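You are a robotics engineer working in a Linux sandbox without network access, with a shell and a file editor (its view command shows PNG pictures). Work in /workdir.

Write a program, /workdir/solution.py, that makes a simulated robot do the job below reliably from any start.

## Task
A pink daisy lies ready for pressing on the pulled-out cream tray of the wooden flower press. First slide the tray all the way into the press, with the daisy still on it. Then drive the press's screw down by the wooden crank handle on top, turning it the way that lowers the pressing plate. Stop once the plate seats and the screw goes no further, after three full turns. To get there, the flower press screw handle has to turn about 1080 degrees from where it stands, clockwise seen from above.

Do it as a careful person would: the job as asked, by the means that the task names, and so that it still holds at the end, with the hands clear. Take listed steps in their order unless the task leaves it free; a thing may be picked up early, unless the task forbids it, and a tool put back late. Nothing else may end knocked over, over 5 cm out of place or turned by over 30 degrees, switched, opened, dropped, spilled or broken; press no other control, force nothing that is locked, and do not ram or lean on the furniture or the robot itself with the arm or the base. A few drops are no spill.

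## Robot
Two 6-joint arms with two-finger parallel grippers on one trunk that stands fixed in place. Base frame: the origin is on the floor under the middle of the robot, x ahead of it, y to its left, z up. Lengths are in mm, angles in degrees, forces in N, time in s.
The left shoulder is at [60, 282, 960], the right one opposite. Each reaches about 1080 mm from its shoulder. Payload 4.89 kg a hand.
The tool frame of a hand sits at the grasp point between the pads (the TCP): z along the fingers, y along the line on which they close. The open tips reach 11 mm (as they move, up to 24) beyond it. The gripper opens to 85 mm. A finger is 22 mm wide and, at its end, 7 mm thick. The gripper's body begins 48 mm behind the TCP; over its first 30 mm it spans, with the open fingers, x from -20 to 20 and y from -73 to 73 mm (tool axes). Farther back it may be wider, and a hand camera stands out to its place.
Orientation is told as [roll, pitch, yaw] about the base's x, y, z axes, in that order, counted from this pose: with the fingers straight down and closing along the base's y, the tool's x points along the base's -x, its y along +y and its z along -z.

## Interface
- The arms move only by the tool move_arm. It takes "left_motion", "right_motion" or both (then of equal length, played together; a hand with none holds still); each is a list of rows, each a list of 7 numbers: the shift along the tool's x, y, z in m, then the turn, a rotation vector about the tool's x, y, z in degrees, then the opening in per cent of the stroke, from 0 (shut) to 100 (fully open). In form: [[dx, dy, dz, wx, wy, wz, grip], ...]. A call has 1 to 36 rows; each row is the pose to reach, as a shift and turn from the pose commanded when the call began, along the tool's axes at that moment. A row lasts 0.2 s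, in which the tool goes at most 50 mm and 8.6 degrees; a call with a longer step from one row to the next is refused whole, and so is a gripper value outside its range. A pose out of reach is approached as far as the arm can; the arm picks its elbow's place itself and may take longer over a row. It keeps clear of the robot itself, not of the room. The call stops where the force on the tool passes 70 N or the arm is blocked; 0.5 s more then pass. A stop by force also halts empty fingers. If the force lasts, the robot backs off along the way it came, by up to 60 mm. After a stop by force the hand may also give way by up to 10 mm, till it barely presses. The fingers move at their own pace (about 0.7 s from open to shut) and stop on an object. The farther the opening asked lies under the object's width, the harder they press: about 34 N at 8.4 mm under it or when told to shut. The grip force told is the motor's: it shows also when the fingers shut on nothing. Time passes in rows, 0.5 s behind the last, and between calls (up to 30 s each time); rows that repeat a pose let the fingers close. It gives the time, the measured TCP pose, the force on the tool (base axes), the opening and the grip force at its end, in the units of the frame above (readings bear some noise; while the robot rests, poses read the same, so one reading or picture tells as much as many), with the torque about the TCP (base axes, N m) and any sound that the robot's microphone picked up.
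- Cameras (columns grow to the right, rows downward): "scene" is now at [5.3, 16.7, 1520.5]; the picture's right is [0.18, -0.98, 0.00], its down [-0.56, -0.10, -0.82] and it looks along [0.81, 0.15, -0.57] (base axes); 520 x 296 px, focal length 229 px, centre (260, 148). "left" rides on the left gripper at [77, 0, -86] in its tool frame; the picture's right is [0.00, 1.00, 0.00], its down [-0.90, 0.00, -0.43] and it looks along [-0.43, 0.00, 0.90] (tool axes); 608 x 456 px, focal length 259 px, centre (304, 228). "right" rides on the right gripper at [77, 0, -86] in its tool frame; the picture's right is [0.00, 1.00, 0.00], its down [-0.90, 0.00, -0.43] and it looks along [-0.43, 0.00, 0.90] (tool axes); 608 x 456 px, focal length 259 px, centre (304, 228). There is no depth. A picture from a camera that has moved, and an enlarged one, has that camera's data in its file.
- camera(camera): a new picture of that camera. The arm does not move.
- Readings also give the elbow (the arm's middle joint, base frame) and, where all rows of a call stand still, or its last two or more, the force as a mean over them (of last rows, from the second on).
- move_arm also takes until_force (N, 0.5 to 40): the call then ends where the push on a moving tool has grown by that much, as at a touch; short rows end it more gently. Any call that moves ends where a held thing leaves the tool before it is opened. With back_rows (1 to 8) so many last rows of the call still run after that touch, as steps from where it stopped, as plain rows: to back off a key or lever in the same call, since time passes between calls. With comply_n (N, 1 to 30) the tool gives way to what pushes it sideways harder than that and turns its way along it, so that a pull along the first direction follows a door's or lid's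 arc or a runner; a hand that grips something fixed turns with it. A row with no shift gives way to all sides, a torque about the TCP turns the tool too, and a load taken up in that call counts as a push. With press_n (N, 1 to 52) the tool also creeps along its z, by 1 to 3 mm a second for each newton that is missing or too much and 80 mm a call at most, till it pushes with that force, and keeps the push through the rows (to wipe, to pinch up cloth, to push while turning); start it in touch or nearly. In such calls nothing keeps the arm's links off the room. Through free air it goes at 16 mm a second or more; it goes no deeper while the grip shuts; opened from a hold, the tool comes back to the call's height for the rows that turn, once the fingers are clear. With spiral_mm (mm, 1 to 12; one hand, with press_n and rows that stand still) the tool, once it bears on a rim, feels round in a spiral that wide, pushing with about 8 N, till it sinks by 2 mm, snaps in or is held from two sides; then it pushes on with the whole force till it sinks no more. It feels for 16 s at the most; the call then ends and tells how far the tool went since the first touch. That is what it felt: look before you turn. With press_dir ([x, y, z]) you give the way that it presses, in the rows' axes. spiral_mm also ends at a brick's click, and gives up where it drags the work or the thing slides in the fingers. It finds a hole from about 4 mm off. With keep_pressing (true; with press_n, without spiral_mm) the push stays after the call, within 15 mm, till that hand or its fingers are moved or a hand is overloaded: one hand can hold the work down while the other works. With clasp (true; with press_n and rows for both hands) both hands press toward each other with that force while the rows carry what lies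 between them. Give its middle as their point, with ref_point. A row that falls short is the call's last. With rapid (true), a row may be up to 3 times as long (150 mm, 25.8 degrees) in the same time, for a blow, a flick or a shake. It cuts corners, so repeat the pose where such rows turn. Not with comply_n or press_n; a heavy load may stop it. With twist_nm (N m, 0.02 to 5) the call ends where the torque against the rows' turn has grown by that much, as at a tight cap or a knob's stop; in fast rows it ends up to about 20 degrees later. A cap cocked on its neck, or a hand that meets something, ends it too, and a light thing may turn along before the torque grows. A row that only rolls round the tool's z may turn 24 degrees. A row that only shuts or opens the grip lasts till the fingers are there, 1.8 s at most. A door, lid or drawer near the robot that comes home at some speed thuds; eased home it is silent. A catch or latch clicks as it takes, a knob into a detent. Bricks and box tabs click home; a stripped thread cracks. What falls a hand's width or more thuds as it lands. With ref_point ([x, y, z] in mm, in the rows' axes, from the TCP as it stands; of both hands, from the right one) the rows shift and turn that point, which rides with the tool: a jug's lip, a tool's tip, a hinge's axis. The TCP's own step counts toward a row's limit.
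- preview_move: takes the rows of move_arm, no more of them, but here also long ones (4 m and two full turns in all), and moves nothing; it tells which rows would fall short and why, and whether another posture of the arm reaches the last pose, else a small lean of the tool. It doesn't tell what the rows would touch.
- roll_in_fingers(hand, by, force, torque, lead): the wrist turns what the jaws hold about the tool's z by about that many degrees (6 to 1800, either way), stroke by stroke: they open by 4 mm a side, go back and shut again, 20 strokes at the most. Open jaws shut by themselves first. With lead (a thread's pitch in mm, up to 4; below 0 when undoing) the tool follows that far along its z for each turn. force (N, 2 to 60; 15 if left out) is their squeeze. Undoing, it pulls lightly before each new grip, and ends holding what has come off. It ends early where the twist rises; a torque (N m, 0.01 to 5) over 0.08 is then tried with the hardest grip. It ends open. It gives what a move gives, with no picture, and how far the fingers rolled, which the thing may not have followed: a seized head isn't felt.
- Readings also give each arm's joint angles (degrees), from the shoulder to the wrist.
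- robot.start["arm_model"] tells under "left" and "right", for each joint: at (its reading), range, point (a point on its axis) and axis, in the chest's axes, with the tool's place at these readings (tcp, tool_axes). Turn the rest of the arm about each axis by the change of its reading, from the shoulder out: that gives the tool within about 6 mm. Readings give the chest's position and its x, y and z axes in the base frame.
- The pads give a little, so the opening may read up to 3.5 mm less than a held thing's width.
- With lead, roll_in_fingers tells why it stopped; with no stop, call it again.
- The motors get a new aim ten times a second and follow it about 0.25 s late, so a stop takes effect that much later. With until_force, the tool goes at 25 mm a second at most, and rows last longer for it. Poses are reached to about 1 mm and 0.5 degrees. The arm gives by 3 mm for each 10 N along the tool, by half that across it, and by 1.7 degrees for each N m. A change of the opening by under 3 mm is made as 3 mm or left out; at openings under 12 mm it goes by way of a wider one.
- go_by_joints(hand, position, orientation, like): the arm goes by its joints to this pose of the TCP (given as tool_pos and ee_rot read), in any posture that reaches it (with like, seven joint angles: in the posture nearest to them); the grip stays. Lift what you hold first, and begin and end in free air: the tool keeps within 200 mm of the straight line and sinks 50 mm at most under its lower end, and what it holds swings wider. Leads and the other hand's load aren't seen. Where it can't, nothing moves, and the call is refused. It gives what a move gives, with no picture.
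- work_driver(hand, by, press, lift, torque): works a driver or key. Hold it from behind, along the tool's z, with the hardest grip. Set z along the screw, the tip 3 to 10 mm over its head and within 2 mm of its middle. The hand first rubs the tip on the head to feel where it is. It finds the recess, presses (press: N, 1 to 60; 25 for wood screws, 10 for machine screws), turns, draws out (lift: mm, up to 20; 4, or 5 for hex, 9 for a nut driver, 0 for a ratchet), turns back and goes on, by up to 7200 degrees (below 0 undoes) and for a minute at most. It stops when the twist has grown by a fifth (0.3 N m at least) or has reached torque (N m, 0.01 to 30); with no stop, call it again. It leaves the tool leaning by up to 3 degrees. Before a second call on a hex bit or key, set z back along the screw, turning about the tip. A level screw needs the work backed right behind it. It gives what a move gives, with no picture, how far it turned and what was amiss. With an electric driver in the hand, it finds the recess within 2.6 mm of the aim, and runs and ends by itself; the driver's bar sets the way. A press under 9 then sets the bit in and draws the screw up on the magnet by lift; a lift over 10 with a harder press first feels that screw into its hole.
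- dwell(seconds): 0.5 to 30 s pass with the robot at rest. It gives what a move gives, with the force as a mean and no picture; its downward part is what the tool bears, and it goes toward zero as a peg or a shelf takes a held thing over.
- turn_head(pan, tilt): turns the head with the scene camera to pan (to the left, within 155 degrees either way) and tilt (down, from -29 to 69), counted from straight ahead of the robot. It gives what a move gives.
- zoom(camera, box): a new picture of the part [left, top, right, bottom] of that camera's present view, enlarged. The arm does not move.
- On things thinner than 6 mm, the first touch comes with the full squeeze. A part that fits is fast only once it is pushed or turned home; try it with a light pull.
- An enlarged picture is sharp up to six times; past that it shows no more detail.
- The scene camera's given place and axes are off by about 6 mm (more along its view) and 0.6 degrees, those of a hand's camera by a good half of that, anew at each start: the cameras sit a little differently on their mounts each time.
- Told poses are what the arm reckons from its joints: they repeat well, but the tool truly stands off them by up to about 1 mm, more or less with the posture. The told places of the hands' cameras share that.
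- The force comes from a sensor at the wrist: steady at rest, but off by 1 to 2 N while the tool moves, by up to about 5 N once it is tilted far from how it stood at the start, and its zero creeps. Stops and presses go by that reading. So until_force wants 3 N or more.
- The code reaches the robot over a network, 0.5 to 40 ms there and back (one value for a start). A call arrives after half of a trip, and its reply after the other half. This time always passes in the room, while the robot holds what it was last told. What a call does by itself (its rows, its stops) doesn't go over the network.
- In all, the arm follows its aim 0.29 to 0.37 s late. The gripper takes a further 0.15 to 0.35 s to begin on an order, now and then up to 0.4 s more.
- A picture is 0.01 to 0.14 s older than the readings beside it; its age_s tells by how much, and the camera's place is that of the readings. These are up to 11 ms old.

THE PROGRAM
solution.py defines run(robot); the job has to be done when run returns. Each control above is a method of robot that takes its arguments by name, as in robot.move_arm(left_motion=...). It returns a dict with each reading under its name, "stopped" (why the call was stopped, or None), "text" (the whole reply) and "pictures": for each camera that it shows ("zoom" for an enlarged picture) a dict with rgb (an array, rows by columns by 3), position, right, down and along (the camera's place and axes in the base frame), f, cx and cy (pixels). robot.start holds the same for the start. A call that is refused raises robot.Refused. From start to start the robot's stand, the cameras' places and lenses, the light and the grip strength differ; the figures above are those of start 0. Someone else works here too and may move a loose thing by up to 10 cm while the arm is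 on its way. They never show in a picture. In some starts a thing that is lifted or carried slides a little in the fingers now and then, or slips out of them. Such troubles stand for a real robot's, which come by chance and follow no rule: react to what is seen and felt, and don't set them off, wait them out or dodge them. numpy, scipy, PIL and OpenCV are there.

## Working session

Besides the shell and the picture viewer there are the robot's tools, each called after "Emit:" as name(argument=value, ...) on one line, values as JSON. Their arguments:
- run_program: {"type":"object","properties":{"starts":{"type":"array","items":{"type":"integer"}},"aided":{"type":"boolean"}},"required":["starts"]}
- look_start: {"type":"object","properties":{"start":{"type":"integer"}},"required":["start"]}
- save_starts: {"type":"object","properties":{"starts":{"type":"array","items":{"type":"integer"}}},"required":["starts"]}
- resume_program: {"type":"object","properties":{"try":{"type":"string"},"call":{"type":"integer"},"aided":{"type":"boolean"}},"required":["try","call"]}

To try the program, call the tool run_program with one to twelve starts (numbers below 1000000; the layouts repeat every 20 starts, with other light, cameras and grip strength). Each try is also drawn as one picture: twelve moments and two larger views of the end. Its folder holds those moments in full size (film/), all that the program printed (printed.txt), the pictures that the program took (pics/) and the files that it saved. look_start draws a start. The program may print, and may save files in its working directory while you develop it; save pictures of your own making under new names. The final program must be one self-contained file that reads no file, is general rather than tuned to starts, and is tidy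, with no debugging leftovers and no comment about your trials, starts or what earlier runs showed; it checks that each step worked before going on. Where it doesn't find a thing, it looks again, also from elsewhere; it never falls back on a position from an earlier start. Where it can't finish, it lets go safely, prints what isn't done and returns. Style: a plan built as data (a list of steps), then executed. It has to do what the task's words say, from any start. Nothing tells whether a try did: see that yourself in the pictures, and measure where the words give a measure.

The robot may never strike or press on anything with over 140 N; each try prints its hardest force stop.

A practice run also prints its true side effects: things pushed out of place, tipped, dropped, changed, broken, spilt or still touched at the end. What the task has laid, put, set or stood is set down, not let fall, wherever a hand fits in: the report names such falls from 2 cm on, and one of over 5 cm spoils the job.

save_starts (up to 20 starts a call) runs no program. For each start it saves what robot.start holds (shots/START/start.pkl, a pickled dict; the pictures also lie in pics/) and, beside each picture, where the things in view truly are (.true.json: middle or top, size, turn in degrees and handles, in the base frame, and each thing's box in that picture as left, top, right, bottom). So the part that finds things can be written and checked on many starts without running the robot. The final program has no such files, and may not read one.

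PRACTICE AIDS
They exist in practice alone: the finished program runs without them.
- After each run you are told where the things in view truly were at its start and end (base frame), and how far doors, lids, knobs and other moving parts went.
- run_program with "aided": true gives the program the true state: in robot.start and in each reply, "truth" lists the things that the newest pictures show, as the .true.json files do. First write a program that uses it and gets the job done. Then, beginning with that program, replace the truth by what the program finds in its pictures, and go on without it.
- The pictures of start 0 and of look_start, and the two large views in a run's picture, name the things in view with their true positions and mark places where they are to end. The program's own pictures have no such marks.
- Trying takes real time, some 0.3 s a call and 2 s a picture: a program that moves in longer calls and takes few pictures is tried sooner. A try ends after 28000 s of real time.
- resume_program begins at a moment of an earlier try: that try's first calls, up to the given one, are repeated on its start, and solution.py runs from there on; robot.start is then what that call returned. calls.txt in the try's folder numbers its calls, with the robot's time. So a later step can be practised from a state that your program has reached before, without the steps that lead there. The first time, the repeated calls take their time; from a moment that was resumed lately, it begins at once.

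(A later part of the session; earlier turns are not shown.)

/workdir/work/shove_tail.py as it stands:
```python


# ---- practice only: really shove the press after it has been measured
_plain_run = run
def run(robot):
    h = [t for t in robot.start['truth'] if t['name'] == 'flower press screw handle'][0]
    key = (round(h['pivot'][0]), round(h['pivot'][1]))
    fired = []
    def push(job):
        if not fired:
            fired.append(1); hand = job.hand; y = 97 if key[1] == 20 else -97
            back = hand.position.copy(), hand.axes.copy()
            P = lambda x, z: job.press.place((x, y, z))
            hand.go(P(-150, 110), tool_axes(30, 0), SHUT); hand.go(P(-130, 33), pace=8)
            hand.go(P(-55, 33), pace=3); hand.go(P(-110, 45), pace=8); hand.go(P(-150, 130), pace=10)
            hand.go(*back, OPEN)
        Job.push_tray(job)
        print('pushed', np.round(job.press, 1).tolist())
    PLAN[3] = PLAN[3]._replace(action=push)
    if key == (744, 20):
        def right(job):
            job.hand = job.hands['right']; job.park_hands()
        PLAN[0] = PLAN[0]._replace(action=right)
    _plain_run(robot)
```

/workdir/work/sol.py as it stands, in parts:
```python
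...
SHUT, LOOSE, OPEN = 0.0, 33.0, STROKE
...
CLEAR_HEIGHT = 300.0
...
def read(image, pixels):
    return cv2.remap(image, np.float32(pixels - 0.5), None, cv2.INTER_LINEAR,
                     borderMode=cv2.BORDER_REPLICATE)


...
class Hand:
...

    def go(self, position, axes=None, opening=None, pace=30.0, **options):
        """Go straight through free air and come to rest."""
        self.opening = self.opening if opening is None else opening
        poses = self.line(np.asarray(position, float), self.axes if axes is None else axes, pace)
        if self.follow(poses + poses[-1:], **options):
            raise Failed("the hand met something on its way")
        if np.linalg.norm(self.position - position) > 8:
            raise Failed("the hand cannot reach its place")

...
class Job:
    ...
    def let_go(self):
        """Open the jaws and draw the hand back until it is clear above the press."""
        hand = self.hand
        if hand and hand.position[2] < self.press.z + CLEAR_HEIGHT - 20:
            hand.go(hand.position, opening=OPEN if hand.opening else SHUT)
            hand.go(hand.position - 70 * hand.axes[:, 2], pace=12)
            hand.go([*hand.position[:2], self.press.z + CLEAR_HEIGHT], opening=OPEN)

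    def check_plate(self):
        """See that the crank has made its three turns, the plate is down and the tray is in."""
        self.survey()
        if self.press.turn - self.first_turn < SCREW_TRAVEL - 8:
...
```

```bash
cd /workdir/work && cp sol.py sol_v3.py && python3 - <<'E'
s=open('sol.py').read()
s=s.replace('''    def go(self, position, axes=None, opening=None, pace=30.0, **options):
        """Go straight through free air and come to rest."""
''','''    def go(self, position, axes=None, opening=None, pace=30.0, within=8.0, **options):
        """Go straight through free air and come to rest within that distance of the position."""
''')
s=s.replace('''        if np.linalg.norm(self.position - position) > 8:
''','''        if np.linalg.norm(self.position - position) > within:
''')
s=s.replace('''        """Open the jaws and draw the hand back until it is clear above the press."""
        hand = self.hand
        if hand and hand.position[2] < self.press.z + CLEAR_HEIGHT - 20:
            hand.go(hand.position, opening=OPEN if hand.opening else SHUT)
            hand.go(hand.position - 70 * hand.axes[:, 2], pace=12)
            hand.go([*hand.position[:2], self.press.z + CLEAR_HEIGHT], opening=OPEN)
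''','''        """Open the jaws and draw the hand back until it is clear above the press.

        An arm that bears on something springs aside as it comes free, so these moves may miss.
        """
        hand = self.hand
        if hand and hand.position[2] < self.press.z + CLEAR_HEIGHT - 20:
            hand.go(hand.position, opening=OPEN if hand.opening else SHUT, within=40)
            hand.go(hand.position - 70 * hand.axes[:, 2], pace=12, within=40)
            hand.go([*hand.position[:2], self.press.z + CLEAR_HEIGHT], opening=OPEN, within=40)
''')
open('sol.py','w').write(s)
E
diff sol_v3.py sol.py; cat sol.py shove_tail.py > ../solution.py; python3 -m py_compile ../solution.py
```

```text
445,446c445,446
<     def go(self, position, axes=None, opening=None, pace=30.0, **options):
<         """Go straight through free air and come to rest."""
---
>     def go(self, position, axes=None, opening=None, pace=30.0, within=8.0, **options):
>         """Go straight through free air and come to rest within that distance of the position."""
451c451
<         if np.linalg.norm(self.position - position) > 8:
---
>         if np.linalg.norm(self.position - position) > within:
690c690,693
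<         """Open the jaws and draw the hand back until it is clear above the press."""
---
>         """Open the jaws and draw the hand back until it is clear above the press.
> 
>         An arm that bears on something springs aside as it comes free, so these moves may miss.
>         """
693,695c696,698
<             hand.go(hand.position, opening=OPEN if hand.opening else SHUT)
<             hand.go(hand.position - 70 * hand.axes[:, 2], pace=12)
<             hand.go([*hand.position[:2], self.press.z + CLEAR_HEIGHT], opening=OPEN)
---
>             hand.go(hand.position, opening=OPEN if hand.opening else SHUT, within=40)
>             hand.go(hand.position - 70 * hand.axes[:, 2], pace=12, within=40)
>             hand.go([*hand.position[:2], self.press.z + CLEAR_HEIGHT], opening=OPEN, within=40)
```

Emit:
run_program(starts=[3], aided=true)

```text
start 3: the program ran to its end; ended at 194 s after 73 calls; force stops 0; side effects: none; picture: runs/013_start3/film.png
truly, at the start (base frame, mm): flower press blotter tray middle [594.0, 20.0, 929.0], slid to 130.0 (shut 0.0, open 130.0); flower press screw handle middle [701.0, 20.0, 1102.0], turned to 0.0 degrees (shut 0.0, open 1080.0); dehydrator heat dial middle [631.0, -415.0, 1178.0], turned to 0.0 degrees (shut 0.0, open 120.0); orange slice middle [579.0, -185.0, 907.0], turned 180.0 degrees; white daisy middle [579.0, -275.0, 906.0], turned -164.0 degrees; orange slice middle [642.0, -185.0, 907.0], turned 180.0 degrees; pink daisy middle [614.0, 20.0, 934.0], turned 180.0 degrees; white dish middle [674.0, -230.0, 906.0], turned -90.0 degrees; orange slice middle [705.0, -185.0, 907.0], turned 180.0 degrees
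truly, at the end (base frame, mm): flower press blotter tray middle [751.0, 10.0, 929.0], slid to -0.0 (shut 0.0, open 130.0); flower press screw handle middle [728.0, 13.0, 1102.0], turned to 1078.8 degrees (shut 0.0, open 1080.0); dehydrator heat dial middle [631.0, -415.0, 1178.0], turned to 0.0 degrees (shut 0.0, open 120.0)
truly, parts that move: flower press blotter tray slides from 0 (shut) to 130 (open) mm: 130 at the start, -0 to 130 on the way, -0 at the end; flower press screw handle turns from 0 (shut) to 1080 (open) degrees: 0 at the start, 0 to 1078.8 on the way, 1078.8 at the end; dehydrator heat dial turns from 0 (shut) to 120 (open) degrees: 0 at the start, 0 to 0 on the way, 0 at the end; flower press platen slides from 0 (shut) to 24 (open) mm: 0 at the start, 0 to 23.5 on the way, 23.5 at the end; findings chest wood flowers drawer slides from 0 (shut) to 90 (open) mm: 0 at the start, 0 to 0 on the way, 0 at the end; findings chest toy toadstools drawer slides from 0 (shut) to 90 (open) mm: 0 at the start, 0 to 0 on the way, 0 at the end; glue gun trigger slides from 0 (shut) to 12 (open) mm: -0 at the start, -0 to -0 on the way, -0 at the end; glue gun power switch turns from -22 (shut) to 22 (open) degrees: -22 at the start, -22 to -22 on the way, -22 at the end
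could not slide the tray in: the hand cannot reach its place
pushed [771.4, 6.5, 902.6, -8.5, 0.0, -0.9, 0.0]
The tray is in and the plate is seated; the crank turned 1075 degrees.
```

```bash
cd /workdir && cp work/sol.py solution.py && python3 -m py_compile solution.py && md5sum solution.py && tail -5 solution.py && grep -n "truth\|open(\|debug" solution.py; cat work/t14.py
```

```text
2b31a02de27ae6a8b41c110667ef09cf  solution.py
                return
            retries -= 1
            index = [other.action for other in PLAN].index(step.again_from)
    print(f"The tray is in and the plate is seated; the crank turned "
          f"{job.press.turn - job.first_turn:.0f} degrees.")
from t11 import *
ims=[]
for r in sorted(glob.glob(sys.argv[1])):
    fs=[f[:-4] for f in sorted(glob.glob(r+'/pics/*_left.png'))][1:]
    vs=[hview(f) for f in fs[:3]]
    hv=S.View(load(sorted(glob.glob(r+'/pics/*_zoom.png'))[0][:-4]))
    p=S.best_fit(hv,[g for d in S.pink_flowers(hv) for g in S.search(hv,S.presses_under(hv,d),70)]); hs=hv.support(p)
    h=p; ps=[]
    for v in vs:
        p=S.best_fit(v,[p]+S.search(v,p.varied((-4,0,4),range(-40,41,10)),40)); ps.append(p)
    p,m=S.calibrate(vs,ps); cs=min(v.support(p) for v in vs)
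    u=hview(fs[3],85,m); q=S.refine(u,p._replace(out=0),S.LEEWAY)
    e=hview(fs[-1],85,m); w=S.refine(e,p._replace(out=0,drop=24,turn=-1),S.LEEWAY)
    sc=np.array([e.support(w._replace(drop=x),S.PLATE) for x in range(25)])
    print(r[-8:],f'head {hs:.2f} off',np.subtract(h[:3],p[:3]).round(),f'cal {cs:.2f} under {u.support(q):.2f} pink {S.pink_on_tray(u,q)} end {e.support(w):.2f} crank {e.support(S.refine(e,w,dict(turn=3)),S.CRANK):.2f} drop {sc[20:].max():.2f} vs {sc[:19].max():.2f}')
    c=u.project(q.place((0,0,33))); im=np.uint8(np.clip(u.rgb*1.7,0,255))
    im=Image.fromarray(im).crop((c[0]-110,c[1]-55,c[0]+110,c[1]+30)).resize((440,170)); ImageDraw.Draw(im).text((3,3),r[-8:],fill='black'); ims.append(im)
mont(ims,3)
```

Emit:
run_program(starts=[400,401,402,403,404,405,406,407,408,409,410,411])

```text
start 400: the program ran to its end; ended at 155 s after 57 calls; force stops 0; side effects: none; picture: runs/014_start400/film.png
truly, at the start (base frame, mm): flower press blotter tray middle [544.0, 20.0, 929.0], slid to 130.0 (shut 0.0, open 130.0); flower press screw handle middle [651.0, 20.0, 1102.0], turned to 0.0 degrees (shut 0.0, open 1080.0); dehydrator heat dial middle [581.0, -415.0, 1178.0], turned to 0.0 degrees (shut 0.0, open 120.0); orange slice middle [529.0, -185.0, 907.0], turned 180.0 degrees; white daisy middle [529.0, -275.0, 906.0], turned -164.0 degrees; orange slice middle [592.0, -185.0, 907.0], turned 180.0 degrees; pink daisy middle [564.0, 20.0, 934.0], turned 180.0 degrees; white dish middle [624.0, -230.0, 906.0], turned -90.0 degrees; orange slice middle [655.0, -185.0, 907.0], turned 180.0 degrees; white daisy middle [655.0, -275.0, 906.0], turned 98.0 degrees; flower press platen middle [694.0, 20.0, 967.0],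 slid to 0.0 (shut 0.0, open 24.0); glue gun trigger middle [564.0, 301.0, 919.0], slid to -0.0 (shut 0.0, open 12.0); flower press middle [694.0, 20.0, 977.0], turned -90.0 degrees; dehydrator door middle [584.0, -523.0, 1024.0], turned to 0.0 degrees (shut 0.0, open 105.0); glue gun power switch middle [604.0, 330.0, 946.0], turned to -22.0 degrees (shut -22.0, open 22.0); orange slice middle [718.0, -185.0, 907.0], turned 180.0 degrees
truly, at the end (base frame, mm): flower press blotter tray middle [674.0, 20.0, 929.0], slid to -0.0 (shut 0.0, open 130.0); flower press screw handle middle [651.0, 19.0, 1102.0], turned to 1079.4 degrees (shut 0.0, open 1080.0); dehydrator heat dial middle [581.0, -415.0, 1178.0], turned to 0.0 degrees (shut 0.0, open 120.0); dehydrator power switch middle [583.0, -625.0, 1176.0], turned to -22.0 degrees (shut -22.0, open 22.0); wax melter lever middle [640.0, 548.0, 1105.0], turned to -0.0 degrees (shut 0.0, open 35.0); dehydrator door middle [584.0, -523.0, 1024.0], turned to 0.0 degrees (shut 0.0, open 105.0)
truly, parts that move: flower press blotter tray slides from 0 (shut) to 130 (open) mm: 130 at the start, -0 to 130 on the way, -0 at the end; flower press screw handle turns from 0 (shut) to 1080 (open) degrees: 0 at the start, 0 to 1079.4 on the way, 1079.4 at the end; dehydrator heat dial turns from 0 (shut) to 120 (open) degrees: 0 at the start, 0 to 0 on the way, 0 at the end; flower press platen slides from 0 (shut) to 24 (open) mm: 0 at the start, 0 to 23.5 on the way, 23.5 at the end; glue gun trigger slides from 0 (shut) to 12 (open) mm: -0 at the start, -0 to -0 on the way, -0 at the end; dehydrator door turns from 0 (shut) to 105 (open) degrees: 0 at the start, 0 to 0 on the way, 0 at the end; glue gun power switch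 turns from -22 (shut) to 22 (open) degrees: -22 at the start, -22 to -22 on the way, -22 at the end; wax melter lever turns from 0 (shut) to 35 (open) degrees: -0 at the start, -0 to -0 on the way, -0 at the end
The tray is in and the plate is seated; the crank turned 1080 degrees.

start 401: the program ran to its end; ended at 154 s after 57 calls; force stops 0; side effects: none; picture: runs/014_start401/film.png
truly, at the start (base frame, mm): flower press blotter tray middle [594.0, 70.0, 929.0], slid to 130.0 (shut 0.0, open 130.0); flower press screw handle middle [701.0, 70.0, 1102.0], turned to 0.0 degrees (shut 0.0, open 1080.0); glue gun trigger middle [614.0, 351.0, 919.0], slid to -0.0 (shut 0.0, open 12.0); glue gun power switch middle [654.0, 380.0, 946.0], turned to -22.0 degrees (shut -22.0, open 22.0); glue gun middle [603.0, 361.0, 919.0], turned -90.0 degrees; silicone mat middle [634.0, 350.0, 901.0], turned -90.0 degrees; pink daisy middle [614.0, 70.0, 934.0], turned -180.0 degrees; wax melter lever middle [690.0, 598.0, 1105.0], turned to -0.0 degrees (shut 0.0, open 35.0); flower press platen middle [744.0, 70.0, 967.0], slid to 0.0 (shut 0.0, open 24.0); flower press middle [744.0, 70.0, 977.0], turned -90.0 degrees; orange slice middle [579.0, -135.0, 907.0], turned -180.0 degrees; white daisy middle [579.0, -225.0, 906.0], turned -164.0 degrees
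truly, at the end (base frame, mm): flower press blotter tray middle [724.0, 70.0, 929.0], slid to -0.0 (shut 0.0, open 130.0); flower press screw handle middle [701.0, 69.0, 1102.0], turned to 1078.7 degrees (shut 0.0, open 1080.0); dehydrator heat dial middle [631.0, -365.0, 1178.0], turned to 0.0 degrees (shut 0.0, open 120.0); dehydrator power switch middle [633.0, -575.0, 1176.0], turned to -22.0 degrees (shut -22.0, open 22.0); dehydrator door middle [634.0, -472.0, 1024.0], turned to 0.0 degrees (shut 0.0, open 105.0)
truly, parts that move: flower press blotter tray slides from 0 (shut) to 130 (open) mm: 130 at the start, -0 to 130 on the way, -0 at the end; flower press screw handle turns from 0 (shut) to 1080 (open) degrees: 0 at the start, 0 to 1078.7 on the way, 1078.7 at the end; glue gun trigger slides from 0 (shut) to 12 (open) mm: -0 at the start, -0 to -0 on the way, -0 at the end; glue gun power switch turns from -22 (shut) to 22 (open) degrees: -22 at the start, -22 to -22 on the way, -22 at the end; wax melter lever turns from 0 (shut) to 35 (open) degrees: -0 at the start, -0 to -0 on the way, -0 at the end; flower press platen slides from 0 (shut) to 24 (open) mm: 0 at the start, 0 to 23.5 on the way, 23.5 at the end; dehydrator door turns from 0 (shut) to 105 (open) degrees: 0 at the start, 0 to 0 on the way, 0 at the end; dehydrator heat dial turns from 0 (shut) to 120 (open) degrees: 0 at the start, 0 to 0 on the way, 0 at the end
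The tray is in and the plate is seated; the crank turned 1078 degrees.

start 402: the program ran to its end; ended at 153 s after 57 calls; force stops 0; side effects: none; picture: runs/014_start402/film.png
truly, at the start (base frame, mm): flower press blotter tray middle [644.0, 20.0, 929.0], slid to 130.0 (shut 0.0, open 130.0); flower press screw handle middle [751.0, 20.0, 1102.0], turned to 0.0 degrees (shut 0.0, open 1080.0); glue gun trigger middle [664.0, 301.0, 919.0], slid to -0.0 (shut 0.0, open 12.0); pink daisy middle [664.0, 20.0, 934.0], turned -180.0 degrees; glue gun power switch middle [704.0, 330.0, 946.0], turned to -22.0 degrees (shut -22.0, open 22.0); glue gun middle [653.0, 311.0, 919.0], turned -90.0 degrees; silicone mat middle [684.0, 300.0, 901.0], turned -90.0 degrees
truly, at the end (base frame, mm): flower press blotter tray middle [774.0, 20.0, 929.0], slid to -0.0 (shut 0.0, open 130.0); flower press screw handle middle [751.0, 19.0, 1102.0], turned to 1078.8 degrees (shut 0.0, open 1080.0); dehydrator heat dial middle [681.0, -415.0, 1178.0], turned to 0.0 degrees (shut 0.0, open 120.0)
truly, parts that move: flower press blotter tray slides from 0 (shut) to 130 (open) mm: 130 at the start, -0 to 130 on the way, -0 at the end; flower press screw handle turns from 0 (shut) to 1080 (open) degrees: 0 at the start, 0 to 1078.8 on the way, 1078.8 at the end; glue gun trigger slides from 0 (shut) to 12 (open) mm: -0 at the start, -0 to -0 on the way, -0 at the end; glue gun power switch turns from -22 (shut) to 22 (open) degrees: -22 at the start, -22 to -22 on the way, -22 at the end; dehydrator heat dial turns from 0 (shut) to 120 (open) degrees: 0 at the start, 0 to 0 on the way, 0 at the end; flower press platen slides from 0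 (shut) to 24 (open) mm: 0 at the start, 0 to 23.5 on the way, 23.5 at the end; findings chest wood tags drawer slides from 0 (shut) to 90 (open) mm: 0 at the start, 0 to 0 on the way, 0 at the end; findings chest glass drops drawer slides from 0 (shut) to 90 (open) mm: 0 at the start, 0 to 0 on the way, 0 at the end
The tray is in and the plate is seated; the crank turned 1078 degrees.

start 403: the program ran to its end; ended at 153 s after 57 calls; force stops 0; side effects: none; picture: runs/014_start403/film.png
truly, at the start (base frame, mm): flower press blotter tray middle [594.0, 20.0, 929.0], slid to 130.0 (shut 0.0, open 130.0); flower press screw handle middle [701.0, 20.0, 1102.0], turned to 0.0 degrees (shut 0.0, open 1080.0); glue gun trigger middle [614.0, 301.0, 919.0], slid to -0.0 (shut 0.0, open 12.0); dehydrator heat dial middle [631.0, -415.0, 1178.0], turned to 0.0 degrees (shut 0.0, open 120.0); glue gun power switch middle [654.0, 330.0, 946.0], turned to -22.0 degrees (shut -22.0, open 22.0); glue gun middle [603.0, 311.0, 919.0], turned -90.0 degrees; silicone mat middle [634.0, 300.0, 901.0], turned -90.0 degrees; pink daisy middle [614.0, 20.0, 934.0], turned -180.0 degrees
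truly, at the end (base frame, mm): flower press blotter tray middle [724.0, 20.0, 929.0], slid to -0.0 (shut 0.0, open 130.0); flower press screw handle middle [701.0, 20.0, 1102.0], turned to 1079.4 degrees (shut 0.0, open 1080.0); dehydrator heat dial middle [631.0, -415.0, 1178.0], turned to 0.0 degrees (shut 0.0, open 120.0); dehydrator power switch middle [633.0, -625.0, 1176.0], turned to -22.0 degrees (shut -22.0, open 22.0)
truly, parts that move: flower press blotter tray slides from 0 (shut) to 130 (open) mm: 130 at the start, -0 to 130 on the way, -0 at the end; flower press screw handle turns from 0 (shut) to 1080 (open) degrees: 0 at the start, 0 to 1079.4 on the way, 1079.4 at the end; glue gun trigger slides from 0 (shut) to 12 (open) mm: -0 at the start, -0 to -0 on the way, -0 at the end; dehydrator heat dial turns from 0 (shut) to 120 (open) degrees: 0 at the start, 0 to 0 on the way, 0 at the end; glue gun power switch turns from -22 (shut) to 22 (open) degrees: -22 at the start, -22 to -22 on the way, -22 at the end; dehydrator power switch turns from -22 (shut) to 22 (open) degrees: -22 at the start, -22 to -22 on the way, -22 at the end; flower press platen slides from 0 (shut) to 24 (open) mm: 0 at the start, 0 to 23.5 on the way, 23.5 at the end; findings chest wood tags drawer slides from 0 (shut) to 90 (open) mm: 0 at the start, 0 to 0 on the way, 0 at the end
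The tray is in and the plate is seated; the crank turned 1080 degrees.

start 404: the program ran to its end; ended at 153 s after 57 calls; force stops 0; side effects: none; picture: runs/014_start404/film.png
truly, at the start (base frame, mm): flower press blotter tray middle [544.0, 20.0, 929.0], slid to 130.0 (shut 0.0, open 130.0); flower press screw handle middle [651.0, 20.0, 1102.0], turned to 0.0 degrees (shut 0.0, open 1080.0); dehydrator heat dial middle [581.0, -415.0, 1178.0], turned to 0.0 degrees (shut 0.0, open 120.0); glue gun power switch middle [604.0, 330.0, 946.0], turned to -22.0 degrees (shut -22.0, open 22.0); glue gun trigger middle [564.0, 301.0, 919.0], slid to -0.0 (shut 0.0, open 12.0); glue gun middle [553.0, 311.0, 919.0], turned -90.0 degrees; silicone mat middle [584.0, 300.0, 901.0], turned -90.0 degrees; pink daisy middle [564.0, 20.0, 934.0], turned -180.0 degrees; orange slice middle [529.0, -185.0, 907.0], turned -180.0 degrees; wax melter lever middle [640.0, 548.0, 1105.0], turned to -0.0 degrees (shut 0.0, open 35.0); white daisy middle [529.0, -275.0, 906.0], turned -164.0 degrees; orange slice middle [592.0, -185.0, 907.0], turned -180.0 degrees
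truly, at the end (base frame, mm): flower press blotter tray middle [674.0, 20.0, 929.0], slid to -0.0 (shut 0.0, open 130.0); flower press screw handle middle [651.0, 19.0, 1102.0], turned to 1078.7 degrees (shut 0.0, open 1080.0); dehydrator heat dial middle [581.0, -415.0, 1178.0], turned to 0.0 degrees (shut 0.0, open 120.0); dehydrator power switch middle [583.0, -625.0, 1176.0], turned to -22.0 degrees (shut -22.0, open 22.0); wax melter lever middle [640.0, 548.0, 1105.0], turned to -0.0 degrees (shut 0.0, open 35.0); dehydrator door middle [584.0, -522.0, 1024.0], turned to 0.0 degrees (shut 0.0, open 105.0)
truly, parts that move: flower press blotter tray slides from 0 (shut) to 130 (open) mm: 130 at the start, -0 to 130 on the way, -0 at the end; flower press screw handle turns from 0 (shut) to 1080 (open) degrees: 0 at the start, 0 to 1078.7 on the way, 1078.7 at the end; dehydrator heat dial turns from 0 (shut) to 120 (open) degrees: 0 at the start, 0 to 0 on the way, 0 at the end; glue gun power switch turns from -22 (shut) to 22 (open) degrees: -22 at the start, -22 to -22 on the way, -22 at the end; glue gun trigger slides from 0 (shut) to 12 (open) mm: -0 at the start, -0 to -0 on the way, -0 at the end; wax melter lever turns from 0 (shut) to 35 (open) degrees: -0 at the start, -0 to -0 on the way, -0 at the end; dehydrator power switch turns from -22 (shut) to 22 (open) degrees: -22 at the start, -22 to -22 on the way, -22 at the end; dehydrator door turns from 0 (shut) to 105 (open) degrees: 0 at the start, 0 to 0 on the way, 0 at the end
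The tray is in and the plate is seated; the crank turned 1079 degrees.

start 405: the program ran to its end; ended at 151 s after 57 calls; force stops 0; side effects: none; picture: runs/014_start405/film.png
truly, at the start (base frame, mm): flower press blotter tray middle [594.0, 70.0, 929.0], slid to 130.0 (shut 0.0, open 130.0); flower press screw handle middle [701.0, 70.0, 1102.0], turned to 0.0 degrees (shut 0.0, open 1080.0); orange slice middle [579.0, -135.0, 907.0], turned 180.0 degrees; glue gun trigger middle [614.0, 351.0, 919.0], slid to -0.0 (shut 0.0, open 12.0)
truly, at the end (base frame, mm): flower press blotter tray middle [724.0, 70.0, 929.0], slid to -0.0 (shut 0.0, open 130.0); flower press screw handle middle [701.0, 69.0, 1102.0], turned to 1079.1 degrees (shut 0.0, open 1080.0); dehydrator heat dial middle [631.0, -365.0, 1178.0], turned to 0.0 degrees (shut 0.0, open 120.0); dehydrator power switch middle [633.0, -575.0, 1176.0], turned to -22.0 degrees (shut -22.0, open 22.0); dehydrator door middle [634.0, -473.0, 1024.0], turned to 0.0 degrees (shut 0.0, open 105.0)
truly, parts that move: flower press blotter tray slides from 0 (shut) to 130 (open) mm: 130 at the start, -0 to 130 on the way, -0 at the end; flower press screw handle turns from 0 (shut) to 1080 (open) degrees: 0 at the start, 0 to 1079.1 on the way, 1079.1 at the end; glue gun trigger slides from 0 (shut) to 12 (open) mm: -0 at the start, -0 to -0 on the way, -0 at the end; dehydrator door turns from 0 (shut) to 105 (open) degrees: 0 at the start, 0 to 0 on the way, 0 at the end; dehydrator heat dial turns from 0 (shut) to 120 (open) degrees: 0 at the start, 0 to 0 on the way, 0 at the end; flower press platen slides from 0 (shut) to 24 (open) mm: 0 at the start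, 0 to 23.5 on the way, 23.5 at the end; glue gun power switch turns from -22 (shut) to 22 (open) degrees: -22 at the start, -22 to -22 on the way, -22 at the end; findings chest wood tags drawer slides from 0 (shut) to 90 (open) mm: 0 at the start, 0 to 0 on the way, 0 at the end
The tray is in and the plate is seated; the crank turned 1079 degrees.

start 406: the program ran to its end; ended at 154 s after 57 calls; force stops 0; side effects: none; picture: runs/014_start406/film.png
truly, at the start (base frame, mm): flower press blotter tray middle [644.0, 20.0, 929.0], slid to 130.0 (shut 0.0, open 130.0); flower press screw handle middle [751.0, 20.0, 1102.0], turned to 0.0 degrees (shut 0.0, open 1080.0); dehydrator heat dial middle [681.0, -415.0, 1178.0], turned to 0.0 degrees (shut 0.0, open 120.0); orange slice middle [629.0, -185.0, 907.0], turned 180.0 degrees; white daisy middle [629.0, -275.0, 906.0], turned -164.0 degrees; orange slice middle [692.0, -185.0, 907.0], turned 180.0 degrees; pink daisy middle [664.0, 20.0, 934.0], turned 180.0 degrees; white dish middle [724.0, -230.0, 906.0], turned -90.0 degrees; orange slice middle [755.0, -185.0, 907.0], turned 180.0 degrees
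truly, at the end (base frame, mm): flower press blotter tray middle [774.0, 20.0, 929.0], slid to -0.0 (shut 0.0, open 130.0); flower press screw handle middle [751.0, 19.0, 1102.0], turned to 1079.1 degrees (shut 0.0, open 1080.0); dehydrator heat dial middle [681.0, -415.0, 1178.0], turned to 0.0 degrees (shut 0.0, open 120.0)
truly, parts that move: flower press blotter tray slides from 0 (shut) to 130 (open) mm: 130 at the start, -0 to 130 on the way, -0 at the end; flower press screw handle turns from 0 (shut) to 1080 (open) degrees: 0 at the start, 0 to 1079.1 on the way, 1079.1 at the end; dehydrator heat dial turns from 0 (shut) to 120 (open) degrees: 0 at the start, 0 to 0 on the way, 0 at the end; flower press platen slides from 0 (shut) to 24 (open) mm: 0 at the start, 0 to 23.5 on the way, 23.5 at the end; glue gun power switch turns from -22 (shut) to 22 (open) degrees: -22 at the start, -22 to -22 on the way, -22 at the end; glue gun trigger slides from 0 (shut) to 12 (open) mm: -0 at the start, -0 to -0 on the way, -0 at the end; findings chest wood tags drawer slides from 0 (shut) to 90 (open) mm: 0 at the start, 0 to 0 on the way, 0 at the end; findings chest glass drops drawer slides from 0 (shut) to 90 (open) mm: 0 at the start, 0 to 0 on the way, 0 at the end
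The tray is in and the plate is seated; the crank turned 1079 degrees.

start 407: the program ran to its end; ended at 154 s after 57 calls; force stops 0; side effects: none; picture: runs/014_start407/film.png
truly, at the start (base frame, mm): flower press blotter tray middle [594.0, 20.0, 929.0], slid to 130.0 (shut 0.0, open 130.0); flower press screw handle middle [701.0, 20.0, 1102.0], turned to 0.0 degrees (shut 0.0, open 1080.0); dehydrator heat dial middle [631.0, -415.0, 1178.0], turned to 0.0 degrees (shut 0.0, open 120.0); orange slice middle [579.0, -185.0, 907.0], turned -180.0 degrees; white daisy middle [579.0, -275.0, 906.0], turned -164.0 degrees; orange slice middle [642.0, -185.0, 907.0], turned -180.0 degrees; pink daisy middle [614.0, 20.0, 934.0], turned -180.0 degrees; white dish middle [674.0, -230.0, 906.0], turned -90.0 degrees; orange slice middle [705.0, -185.0, 907.0], turned -180.0 degrees; white daisy middle [705.0, -275.0, 906.0], turned 98.0 degrees; dehydrator door middle [634.0, -522.0, 1024.0], turned to 0.0 degrees (shut 0.0, open 105.0); flower press platen middle [744.0, 20.0, 967.0], slid to 0.0 (shut 0.0, open 24.0)
truly, at the end (base frame, mm): flower press blotter tray middle [724.0, 20.0, 929.0], slid to -0.0 (shut 0.0, open 130.0); flower press screw handle middle [701.0, 19.0, 1102.0], turned to 1078.5 degrees (shut 0.0, open 1080.0); dehydrator heat dial middle [631.0, -415.0, 1178.0], turned to 0.0 degrees (shut 0.0, open 120.0); dehydrator power switch middle [633.0, -625.0, 1176.0], turned to -22.0 degrees (shut -22.0, open 22.0)
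truly, parts that move: flower press blotter tray slides from 0 (shut) to 130 (open) mm: 130 at the start, -0 to 130 on the way, -0 at the end; flower press screw handle turns from 0 (shut) to 1080 (open) degrees: 0 at the start, 0 to 1078.5 on the way, 1078.5 at the end; dehydrator heat dial turns from 0 (shut) to 120 (open) degrees: 0 at the start, 0 to 0 on the way, 0 at the end; dehydrator door turns from 0 (shut) to 105 (open) degrees: 0 at the start, 0 to 0 on the way, 0 at the end; flower press platen slides from 0 (shut) to 24 (open) mm: 0 at the start, 0 to 23.5 on the way, 23.5 at the end; dehydrator power switch turns from -22 (shut) to 22 (open) degrees: -22 at the start, -22 to -22 on the way, -22 at the end; glue gun power switch turns from -22 (shut) to 22 (open) degrees: -22 at the start, -22 to -22 on the way, -22 at the end; glue gun trigger slides from 0 (shut) to 12 (open) mm: -0 at the start, -0 to -0 on the way, -0 at the end
The tray is in and the plate is seated; the crank turned 1078 degrees.

start 408: the program ran to its end; ended at 155 s after 57 calls; force stops 0; side effects: none; picture: runs/014_start408/film.png
truly, at the start (base frame, mm): flower press blotter tray middle [544.0, 20.0, 929.0], slid to 130.0 (shut 0.0, open 130.0); flower press screw handle middle [651.0, 20.0, 1102.0], turned to 0.0 degrees (shut 0.0, open 1080.0); dehydrator heat dial middle [581.0, -415.0, 1178.0], turned to 0.0 degrees (shut 0.0, open 120.0); orange slice middle [529.0, -185.0, 907.0], turned 180.0 degrees; orange slice middle [592.0, -185.0, 907.0], turned 180.0 degrees; white daisy middle [529.0, -275.0, 906.0], turned -164.0 degrees; pink daisy middle [564.0, 20.0, 934.0], turned 180.0 degrees; white dish middle [624.0, -230.0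, 906.0], turned -90.0 degrees; orange slice middle [655.0, -185.0, 907.0], turned 180.0 degrees; flower press platen middle [694.0, 20.0, 967.0], slid to 0.0 (shut 0.0, open 24.0); white daisy middle [655.0, -275.0, 906.0], turned 98.0 degrees; flower press middle [694.0, 20.0, 977.0], turned -90.0 degrees; orange slice middle [718.0, -185.0, 907.0], turned 180.0 degrees; pink daisy middle [718.0, -275.0, 906.0], turned 82.0 degrees; dehydrator door middle [584.0, -523.0, 1024.0], turned to 0.0 degrees (shut 0.0, open 105.0); glue gun trigger middle [564.0, 301.0, 919.0], slid to -0.0 (shut 0.0, open 12.0)
truly, at the end (base frame, mm): flower press blotter tray middle [674.0, 20.0, 929.0], slid to -0.0 (shut 0.0, open 130.0); flower press screw handle middle [651.0, 19.0, 1102.0], turned to 1079.3 degrees (shut 0.0, open 1080.0); dehydrator heat dial middle [581.0, -415.0, 1178.0], turned to 0.0 degrees (shut 0.0, open 120.0); dehydrator power switch middle [583.0, -625.0, 1176.0], turned to -22.0 degrees (shut -22.0, open 22.0); wax melter lever middle [640.0, 548.0, 1105.0], turned to -0.0 degrees (shut 0.0, open 35.0); dehydrator door middle [584.0, -523.0, 1024.0], turned to 0.0 degrees (shut 0.0, open 105.0)
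truly, parts that move: flower press blotter tray slides from 0 (shut) to 130 (open) mm: 130 at the start, -0 to 130 on the way, -0 at the end; flower press screw handle turns from 0 (shut) to 1080 (open) degrees: 0 at the start, 0 to 1079.3 on the way, 1079.3 at the end; dehydrator heat dial turns from 0 (shut) to 120 (open) degrees: 0 at the start, 0 to 0 on the way, 0 at the end; flower press platen slides from 0 (shut) to 24 (open) mm: 0 at the start, 0 to 23.5 on the way, 23.5 at the end; dehydrator door turns from 0 (shut) to 105 (open) degrees: 0 at the start, 0 to 0 on the way, 0 at the end; glue gun trigger slides from 0 (shut) to 12 (open) mm: -0 at the start, -0 to -0 on the way, -0 at the end; wax melter lever turns from 0 (shut) to 35 (open) degrees: -0 at the start, -0 to -0 on the way, -0 at the end; dehydrator power switch turns from -22 (shut) to 22 (open) degrees: -22 at the start, -22 to -22 on the way, -22 at the end
The tray is in and the plate is seated; the crank turned 1080 degrees.

start 409: the program ran to its end; ended at 156 s after 57 calls; force stops 0; side effects: none; picture: runs/014_start409/film.png
truly, at the start (base frame, mm): flower press blotter tray middle [594.0, 70.0, 929.0], slid to 130.0 (shut 0.0, open 130.0); flower press screw handle middle [701.0, 70.0, 1102.0], turned to 0.0 degrees (shut 0.0, open 1080.0); dehydrator heat dial middle [631.0, -365.0, 1178.0], turned to 0.0 degrees (shut 0.0, open 120.0); orange slice middle [579.0, -135.0, 907.0], turned -180.0 degrees; white daisy middle [579.0, -225.0, 906.0], turned -164.0 degrees; orange slice middle [642.0, -135.0, 907.0], turned -180.0 degrees
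truly, at the end (base frame, mm): flower press blotter tray middle [724.0, 70.0, 929.0], slid to -0.0 (shut 0.0, open 130.0); flower press screw handle middle [701.0, 70.0, 1102.0], turned to 1079.5 degrees (shut 0.0, open 1080.0); dehydrator heat dial middle [631.0, -365.0, 1178.0], turned to 0.0 degrees (shut 0.0, open 120.0); dehydrator power switch middle [633.0, -575.0, 1176.0], turned to -22.0 degrees (shut -22.0, open 22.0); dehydrator door middle [634.0, -472.0, 1024.0], turned to 0.0 degrees (shut 0.0, open 105.0)
truly, parts that move: flower press blotter tray slides from 0 (shut) to 130 (open) mm: 130 at the start, -0 to 130 on the way, -0 at the end; flower press screw handle turns from 0 (shut) to 1080 (open) degrees: 0 at the start, 0 to 1079.5 on the way, 1079.5 at the end; dehydrator heat dial turns from 0 (shut) to 120 (open) degrees: 0 at the start, 0 to 0 on the way, 0 at the end; dehydrator power switch turns from -22 (shut) to 22 (open) degrees: -22 at the start, -22 to -22 on the way, -22 at the end; dehydrator door turns from 0 (shut) to 105 (open) degrees: 0 at the start, 0 to 0 on the way, 0 at the end; flower press platen slides from 0 (shut) to 24 (open) mm: 0 at the start, 0 to 23.5 on the way, 23.5 at the end; glue gun power switch turns from -22 (shut) to 22 (open) degrees: -22 at the start, -22 to -22 on the way, -22 at the end; glue gun trigger slides from 0 (shut) to 12 (open) mm: -0 at the start, -0 to -0 on the way, -0 at the end
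The tray is in and the plate is seated; the crank turned 1079 degrees.

start 410: the program ran to its end; ended at 154 s after 57 calls; force stops 0; side effects: none; picture: runs/014_start410/film.png
truly, at the start (base frame, mm): flower press blotter tray middle [644.0, 20.0, 929.0], slid to 130.0 (shut 0.0, open 130.0); flower press screw handle middle [751.0, 20.0, 1102.0], turned to 0.0 degrees (shut 0.0, open 1080.0); dehydrator heat dial middle [681.0, -415.0, 1178.0], turned to 0.0 degrees (shut 0.0, open 120.0); white daisy middle [629.0, -275.0, 906.0], turned -164.0 degrees; orange slice middle [629.0, -185.0, 907.0], turned 180.0 degrees; orange slice middle [692.0, -185.0, 907.0], turned 180.0 degrees; dehydrator door middle [684.0, -523.0, 1024.0], turned to 0.0 degrees (shut 0.0, open 105.0); white dish middle [724.0, -230.0, 906.0], turned -90.0 degrees; white daisy middle [755.0, -275.0, 906.0], turned 98.0 degrees; orange slice middle [755.0, -185.0, 907.0], turned 180.0 degrees; pink daisy middle [664.0, 20.0, 934.0], turned 180.0 degrees; glue gun trigger middle [664.0, 301.0, 919.0], slid to -0.0 (shut 0.0, open 12.0); dehydrator top tray middle [828.0, -510.0, 1083.0], slid to 0.0 (shut 0.0, open 170.0); glue gun power switch middle [704.0, 330.0, 946.0], turned to -22.0 degrees (shut -22.0, open 22.0)
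truly, at the end (base frame, mm): flower press blotter tray middle [774.0, 20.0, 929.0], slid to -0.0 (shut 0.0, open 130.0); flower press screw handle middle [751.0, 19.0, 1102.0], turned to 1078.4 degrees (shut 0.0, open 1080.0); dehydrator heat dial middle [681.0, -415.0, 1178.0], turned to 0.0 degrees (shut 0.0, open 120.0)
truly, parts that move: flower press blotter tray slides from 0 (shut) to 130 (open) mm: 130 at the start, -0 to 130 on the way, -0 at the end; flower press screw handle turns from 0 (shut) to 1080 (open) degrees: 0 at the start, 0 to 1078.4 on the way, 1078.4 at the end; dehydrator heat dial turns from 0 (shut) to 120 (open) degrees: 0 at the start, 0 to 0 on the way, 0 at the end; dehydrator door turns from 0 (shut) to 105 (open) degrees: 0 at the start, 0 to 0 on the way, 0 at the end; glue gun trigger slides from 0 (shut) to 12 (open) mm: -0 at the start, -0 to -0 on the way, -0 at the end; dehydrator top tray slides from 0 (shut) to 170 (open) mm: 0 at the start, 0 to 0 on the way, 0 at the end; glue gun power switch turns from -22 (shut) to 22 (open) degrees: -22 at the start, -22 to -22 on the way, -22 at the end; flower press platen slides from 0 (shut) to 24 (open) mm: 0 at the start, 0 to 23.5 on the way, 23.5 at the end
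The tray is in and the plate is seated; the crank turned 1078 degrees.

start 411: the program ran to its end; ended at 154 s after 57 calls; force stops 0; side effects: none; picture: runs/014_start411/film.png
truly, at the start (base frame, mm): flower press blotter tray middle [594.0, 20.0, 929.0], slid to 130.0 (shut 0.0, open 130.0); flower press screw handle middle [701.0, 20.0, 1102.0], turned to 0.0 degrees (shut 0.0, open 1080.0); dehydrator heat dial middle [631.0, -415.0, 1178.0], turned to 0.0 degrees (shut 0.0, open 120.0); orange slice middle [579.0, -185.0, 907.0], turned -180.0 degrees; white daisy middle [579.0, -275.0, 906.0], turned -164.0 degrees
truly, at the end (base frame, mm): flower press blotter tray middle [724.0, 20.0, 929.0], slid to -0.0 (shut 0.0, open 130.0); flower press screw handle middle [701.0, 19.0, 1102.0], turned to 1079.0 degrees (shut 0.0, open 1080.0); dehydrator heat dial middle [631.0, -415.0, 1178.0], turned to 0.0 degrees (shut 0.0, open 120.0); dehydrator power switch middle [633.0, -625.0, 1176.0], turned to -22.0 degrees (shut -22.0, open 22.0)
truly, parts that move: flower press blotter tray slides from 0 (shut) to 130 (open) mm: 130 at the start, -0 to 130 on the way, -0 at the end; flower press screw handle turns from 0 (shut) to 1080 (open) degrees: 0 at the start, 0 to 1079 on the way, 1079 at the end; dehydrator heat dial turns from 0 (shut) to 120 (open) degrees: 0 at the start, 0 to 0 on the way, 0 at the end; flower press platen slides from 0 (shut) to 24 (open) mm: 0 at the start, 0 to 23.5 on the way, 23.5 at the end; glue gun power switch turns from -22 (shut) to 22 (open) degrees: -22 at the start, -22 to -22 on the way, -22 at the end; glue gun trigger slides from 0 (shut) to 12 (open) mm: -0 at the start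, -0 to -0 on the way, -0 at the end; findings chest wood tags drawer slides from 0 (shut) to 90 (open) mm: 0 at the start, 0 to 0 on the way, 0 at the end; findings chest glass drops drawer slides from 0 (shut) to 90 (open) mm: 0 at the start, 0 to 0 on the way, 0 at the end
The tray is in and the plate is seated; the crank turned 1079 degrees.
```

```bash
cd /workdir/work && python3 t14.py '../runs/014_*' && cp m.png m014.png
```

```text
start400 head 0.96 off [ 14.  15. -12.] cal 0.92 under 0.91 pink 1278 end 0.96 crank 0.88 drop 0.94 vs 0.84
start401 head 0.97 off [8. 6. 0.] cal 0.94 under 0.90 pink 1325 end 0.96 crank 0.85 drop 0.90 vs 0.78
start402 head 0.98 off [ 7. -6. -1.] cal 0.93 under 0.95 pink 1495 end 0.98 crank 0.84 drop 0.98 vs 0.77
start403 head 0.97 off [  8.  -6. -16.] cal 0.94 under 0.94 pink 1517 end 0.98 crank 0.95 drop 0.98 vs 0.87
start404 head 0.97 off [-10.  -5.   5.] cal 0.93 under 0.90 pink 1697 end 0.97 crank 0.94 drop 0.93 vs 0.81
start405 head 0.95 off [-11.  -9.   4.] cal 0.94 under 0.97 pink 1481 end 0.97 crank 0.94 drop 0.95 vs 0.78
start406 head 0.92 off [-11.  -1.  -4.] cal 0.95 under 0.94 pink 1291 end 0.96 crank 0.89 drop 0.93 vs 0.76
start407 head 0.96 off [  7. -10. -13.] cal 0.96 under 0.96 pink 1424 end 0.97 crank 0.97 drop 0.96 vs 0.79
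start408 head 0.97 off [-8. -5. -6.] cal 0.95 under 0.95 pink 1472 end 0.97 crank 0.94 drop 0.95 vs 0.80
start409 head 0.97 off [-4.  1.  3.] cal 0.95 under 0.97 pink 1609 end 0.97 crank 0.99 drop 0.97 vs 0.84
start410 head 0.98 off [-2. -2.  2.] cal 0.95 under 0.94 pink 1452 end 0.98 crank 0.94 drop 0.95 vs 0.77
start411 head 0.96 off [ 10.   5. -14.] cal 0.95 under 0.92 pink 1546 end 0.97 crank 0.94 drop 0.93 vs 0.82
```

View /workdir/work/m014.png

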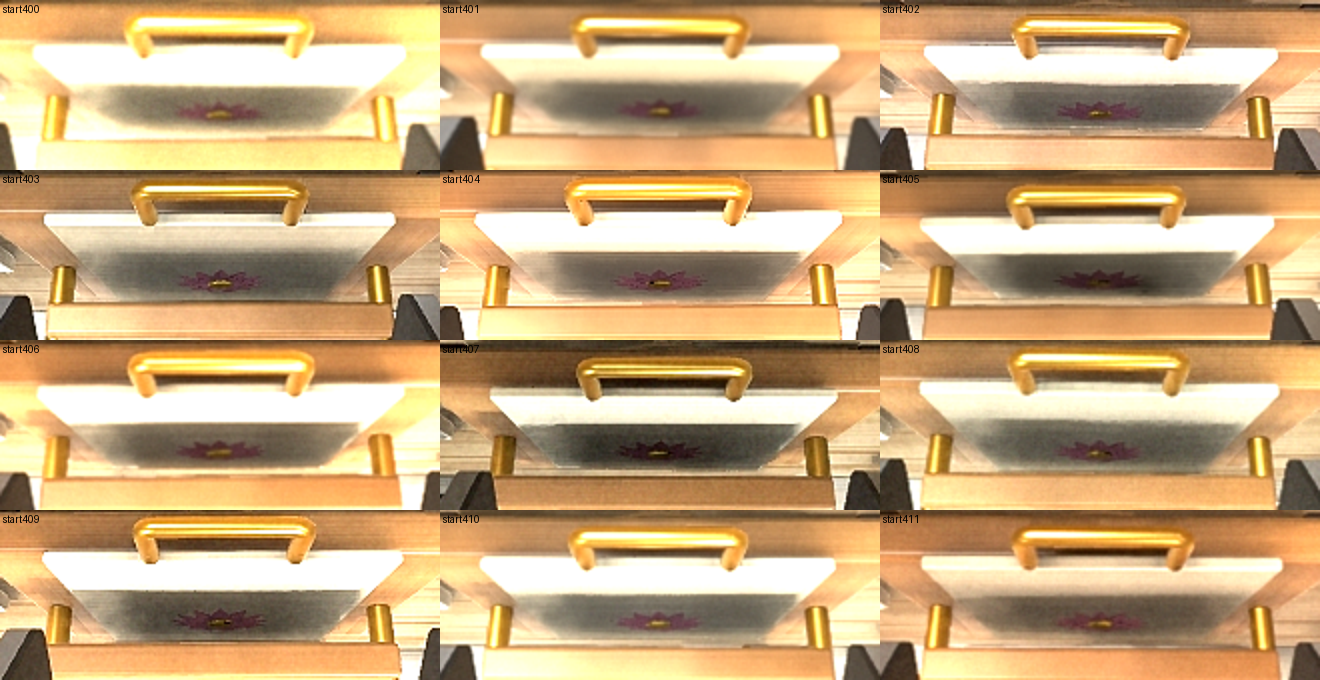

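View /workdir/runs/014_start408/film.png

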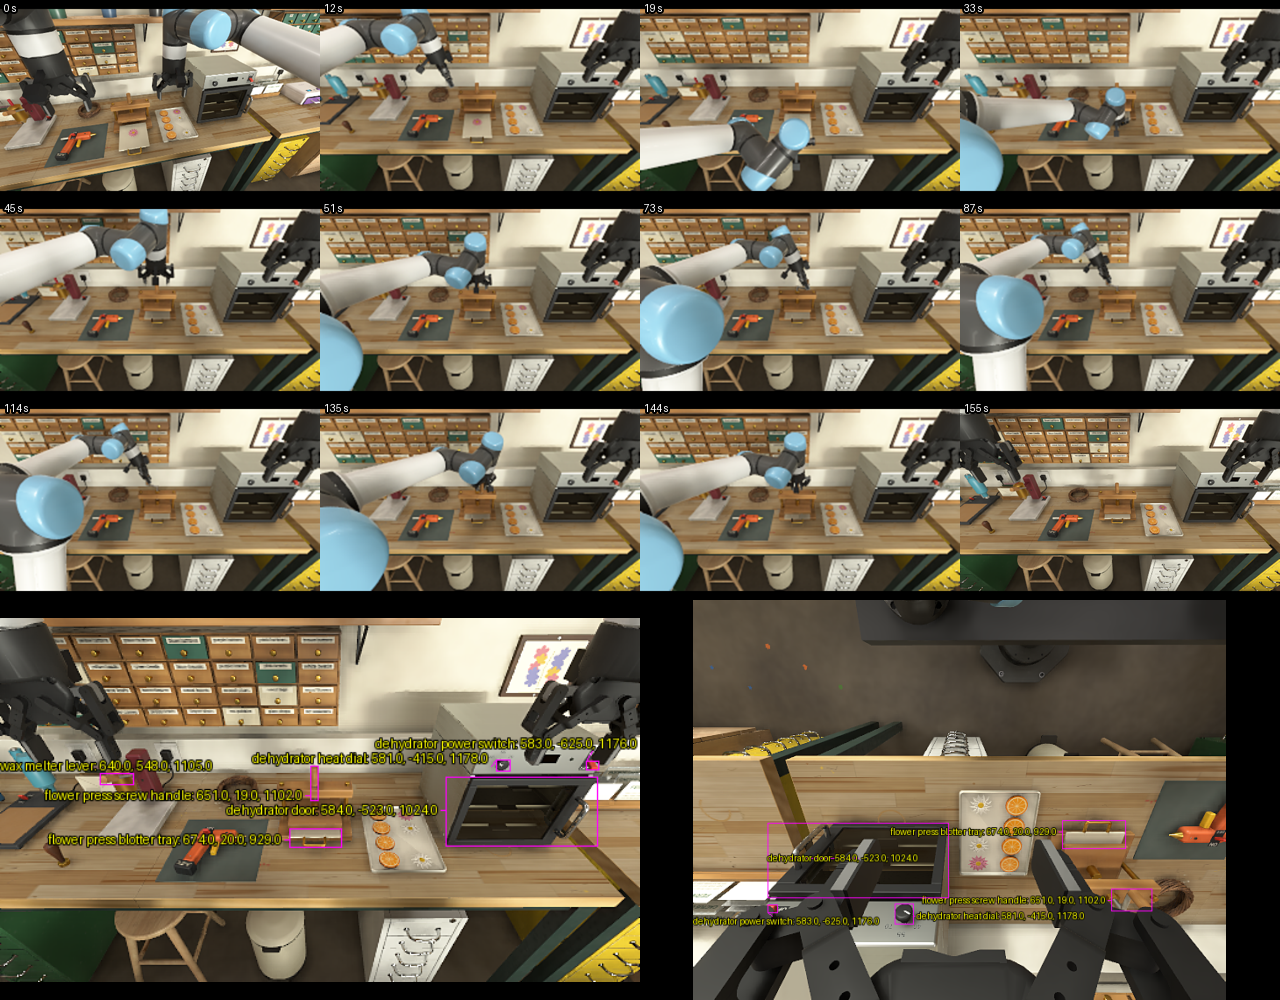

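```bash
cd /workdir && md5sum solution.py work/sol.py && ls runs | tail -3
```

```text
2b31a02de27ae6a8b41c110667ef09cf  solution.py
2b31a02de27ae6a8b41c110667ef09cf  work/sol.py
014_start409
014_start410
014_start411
```

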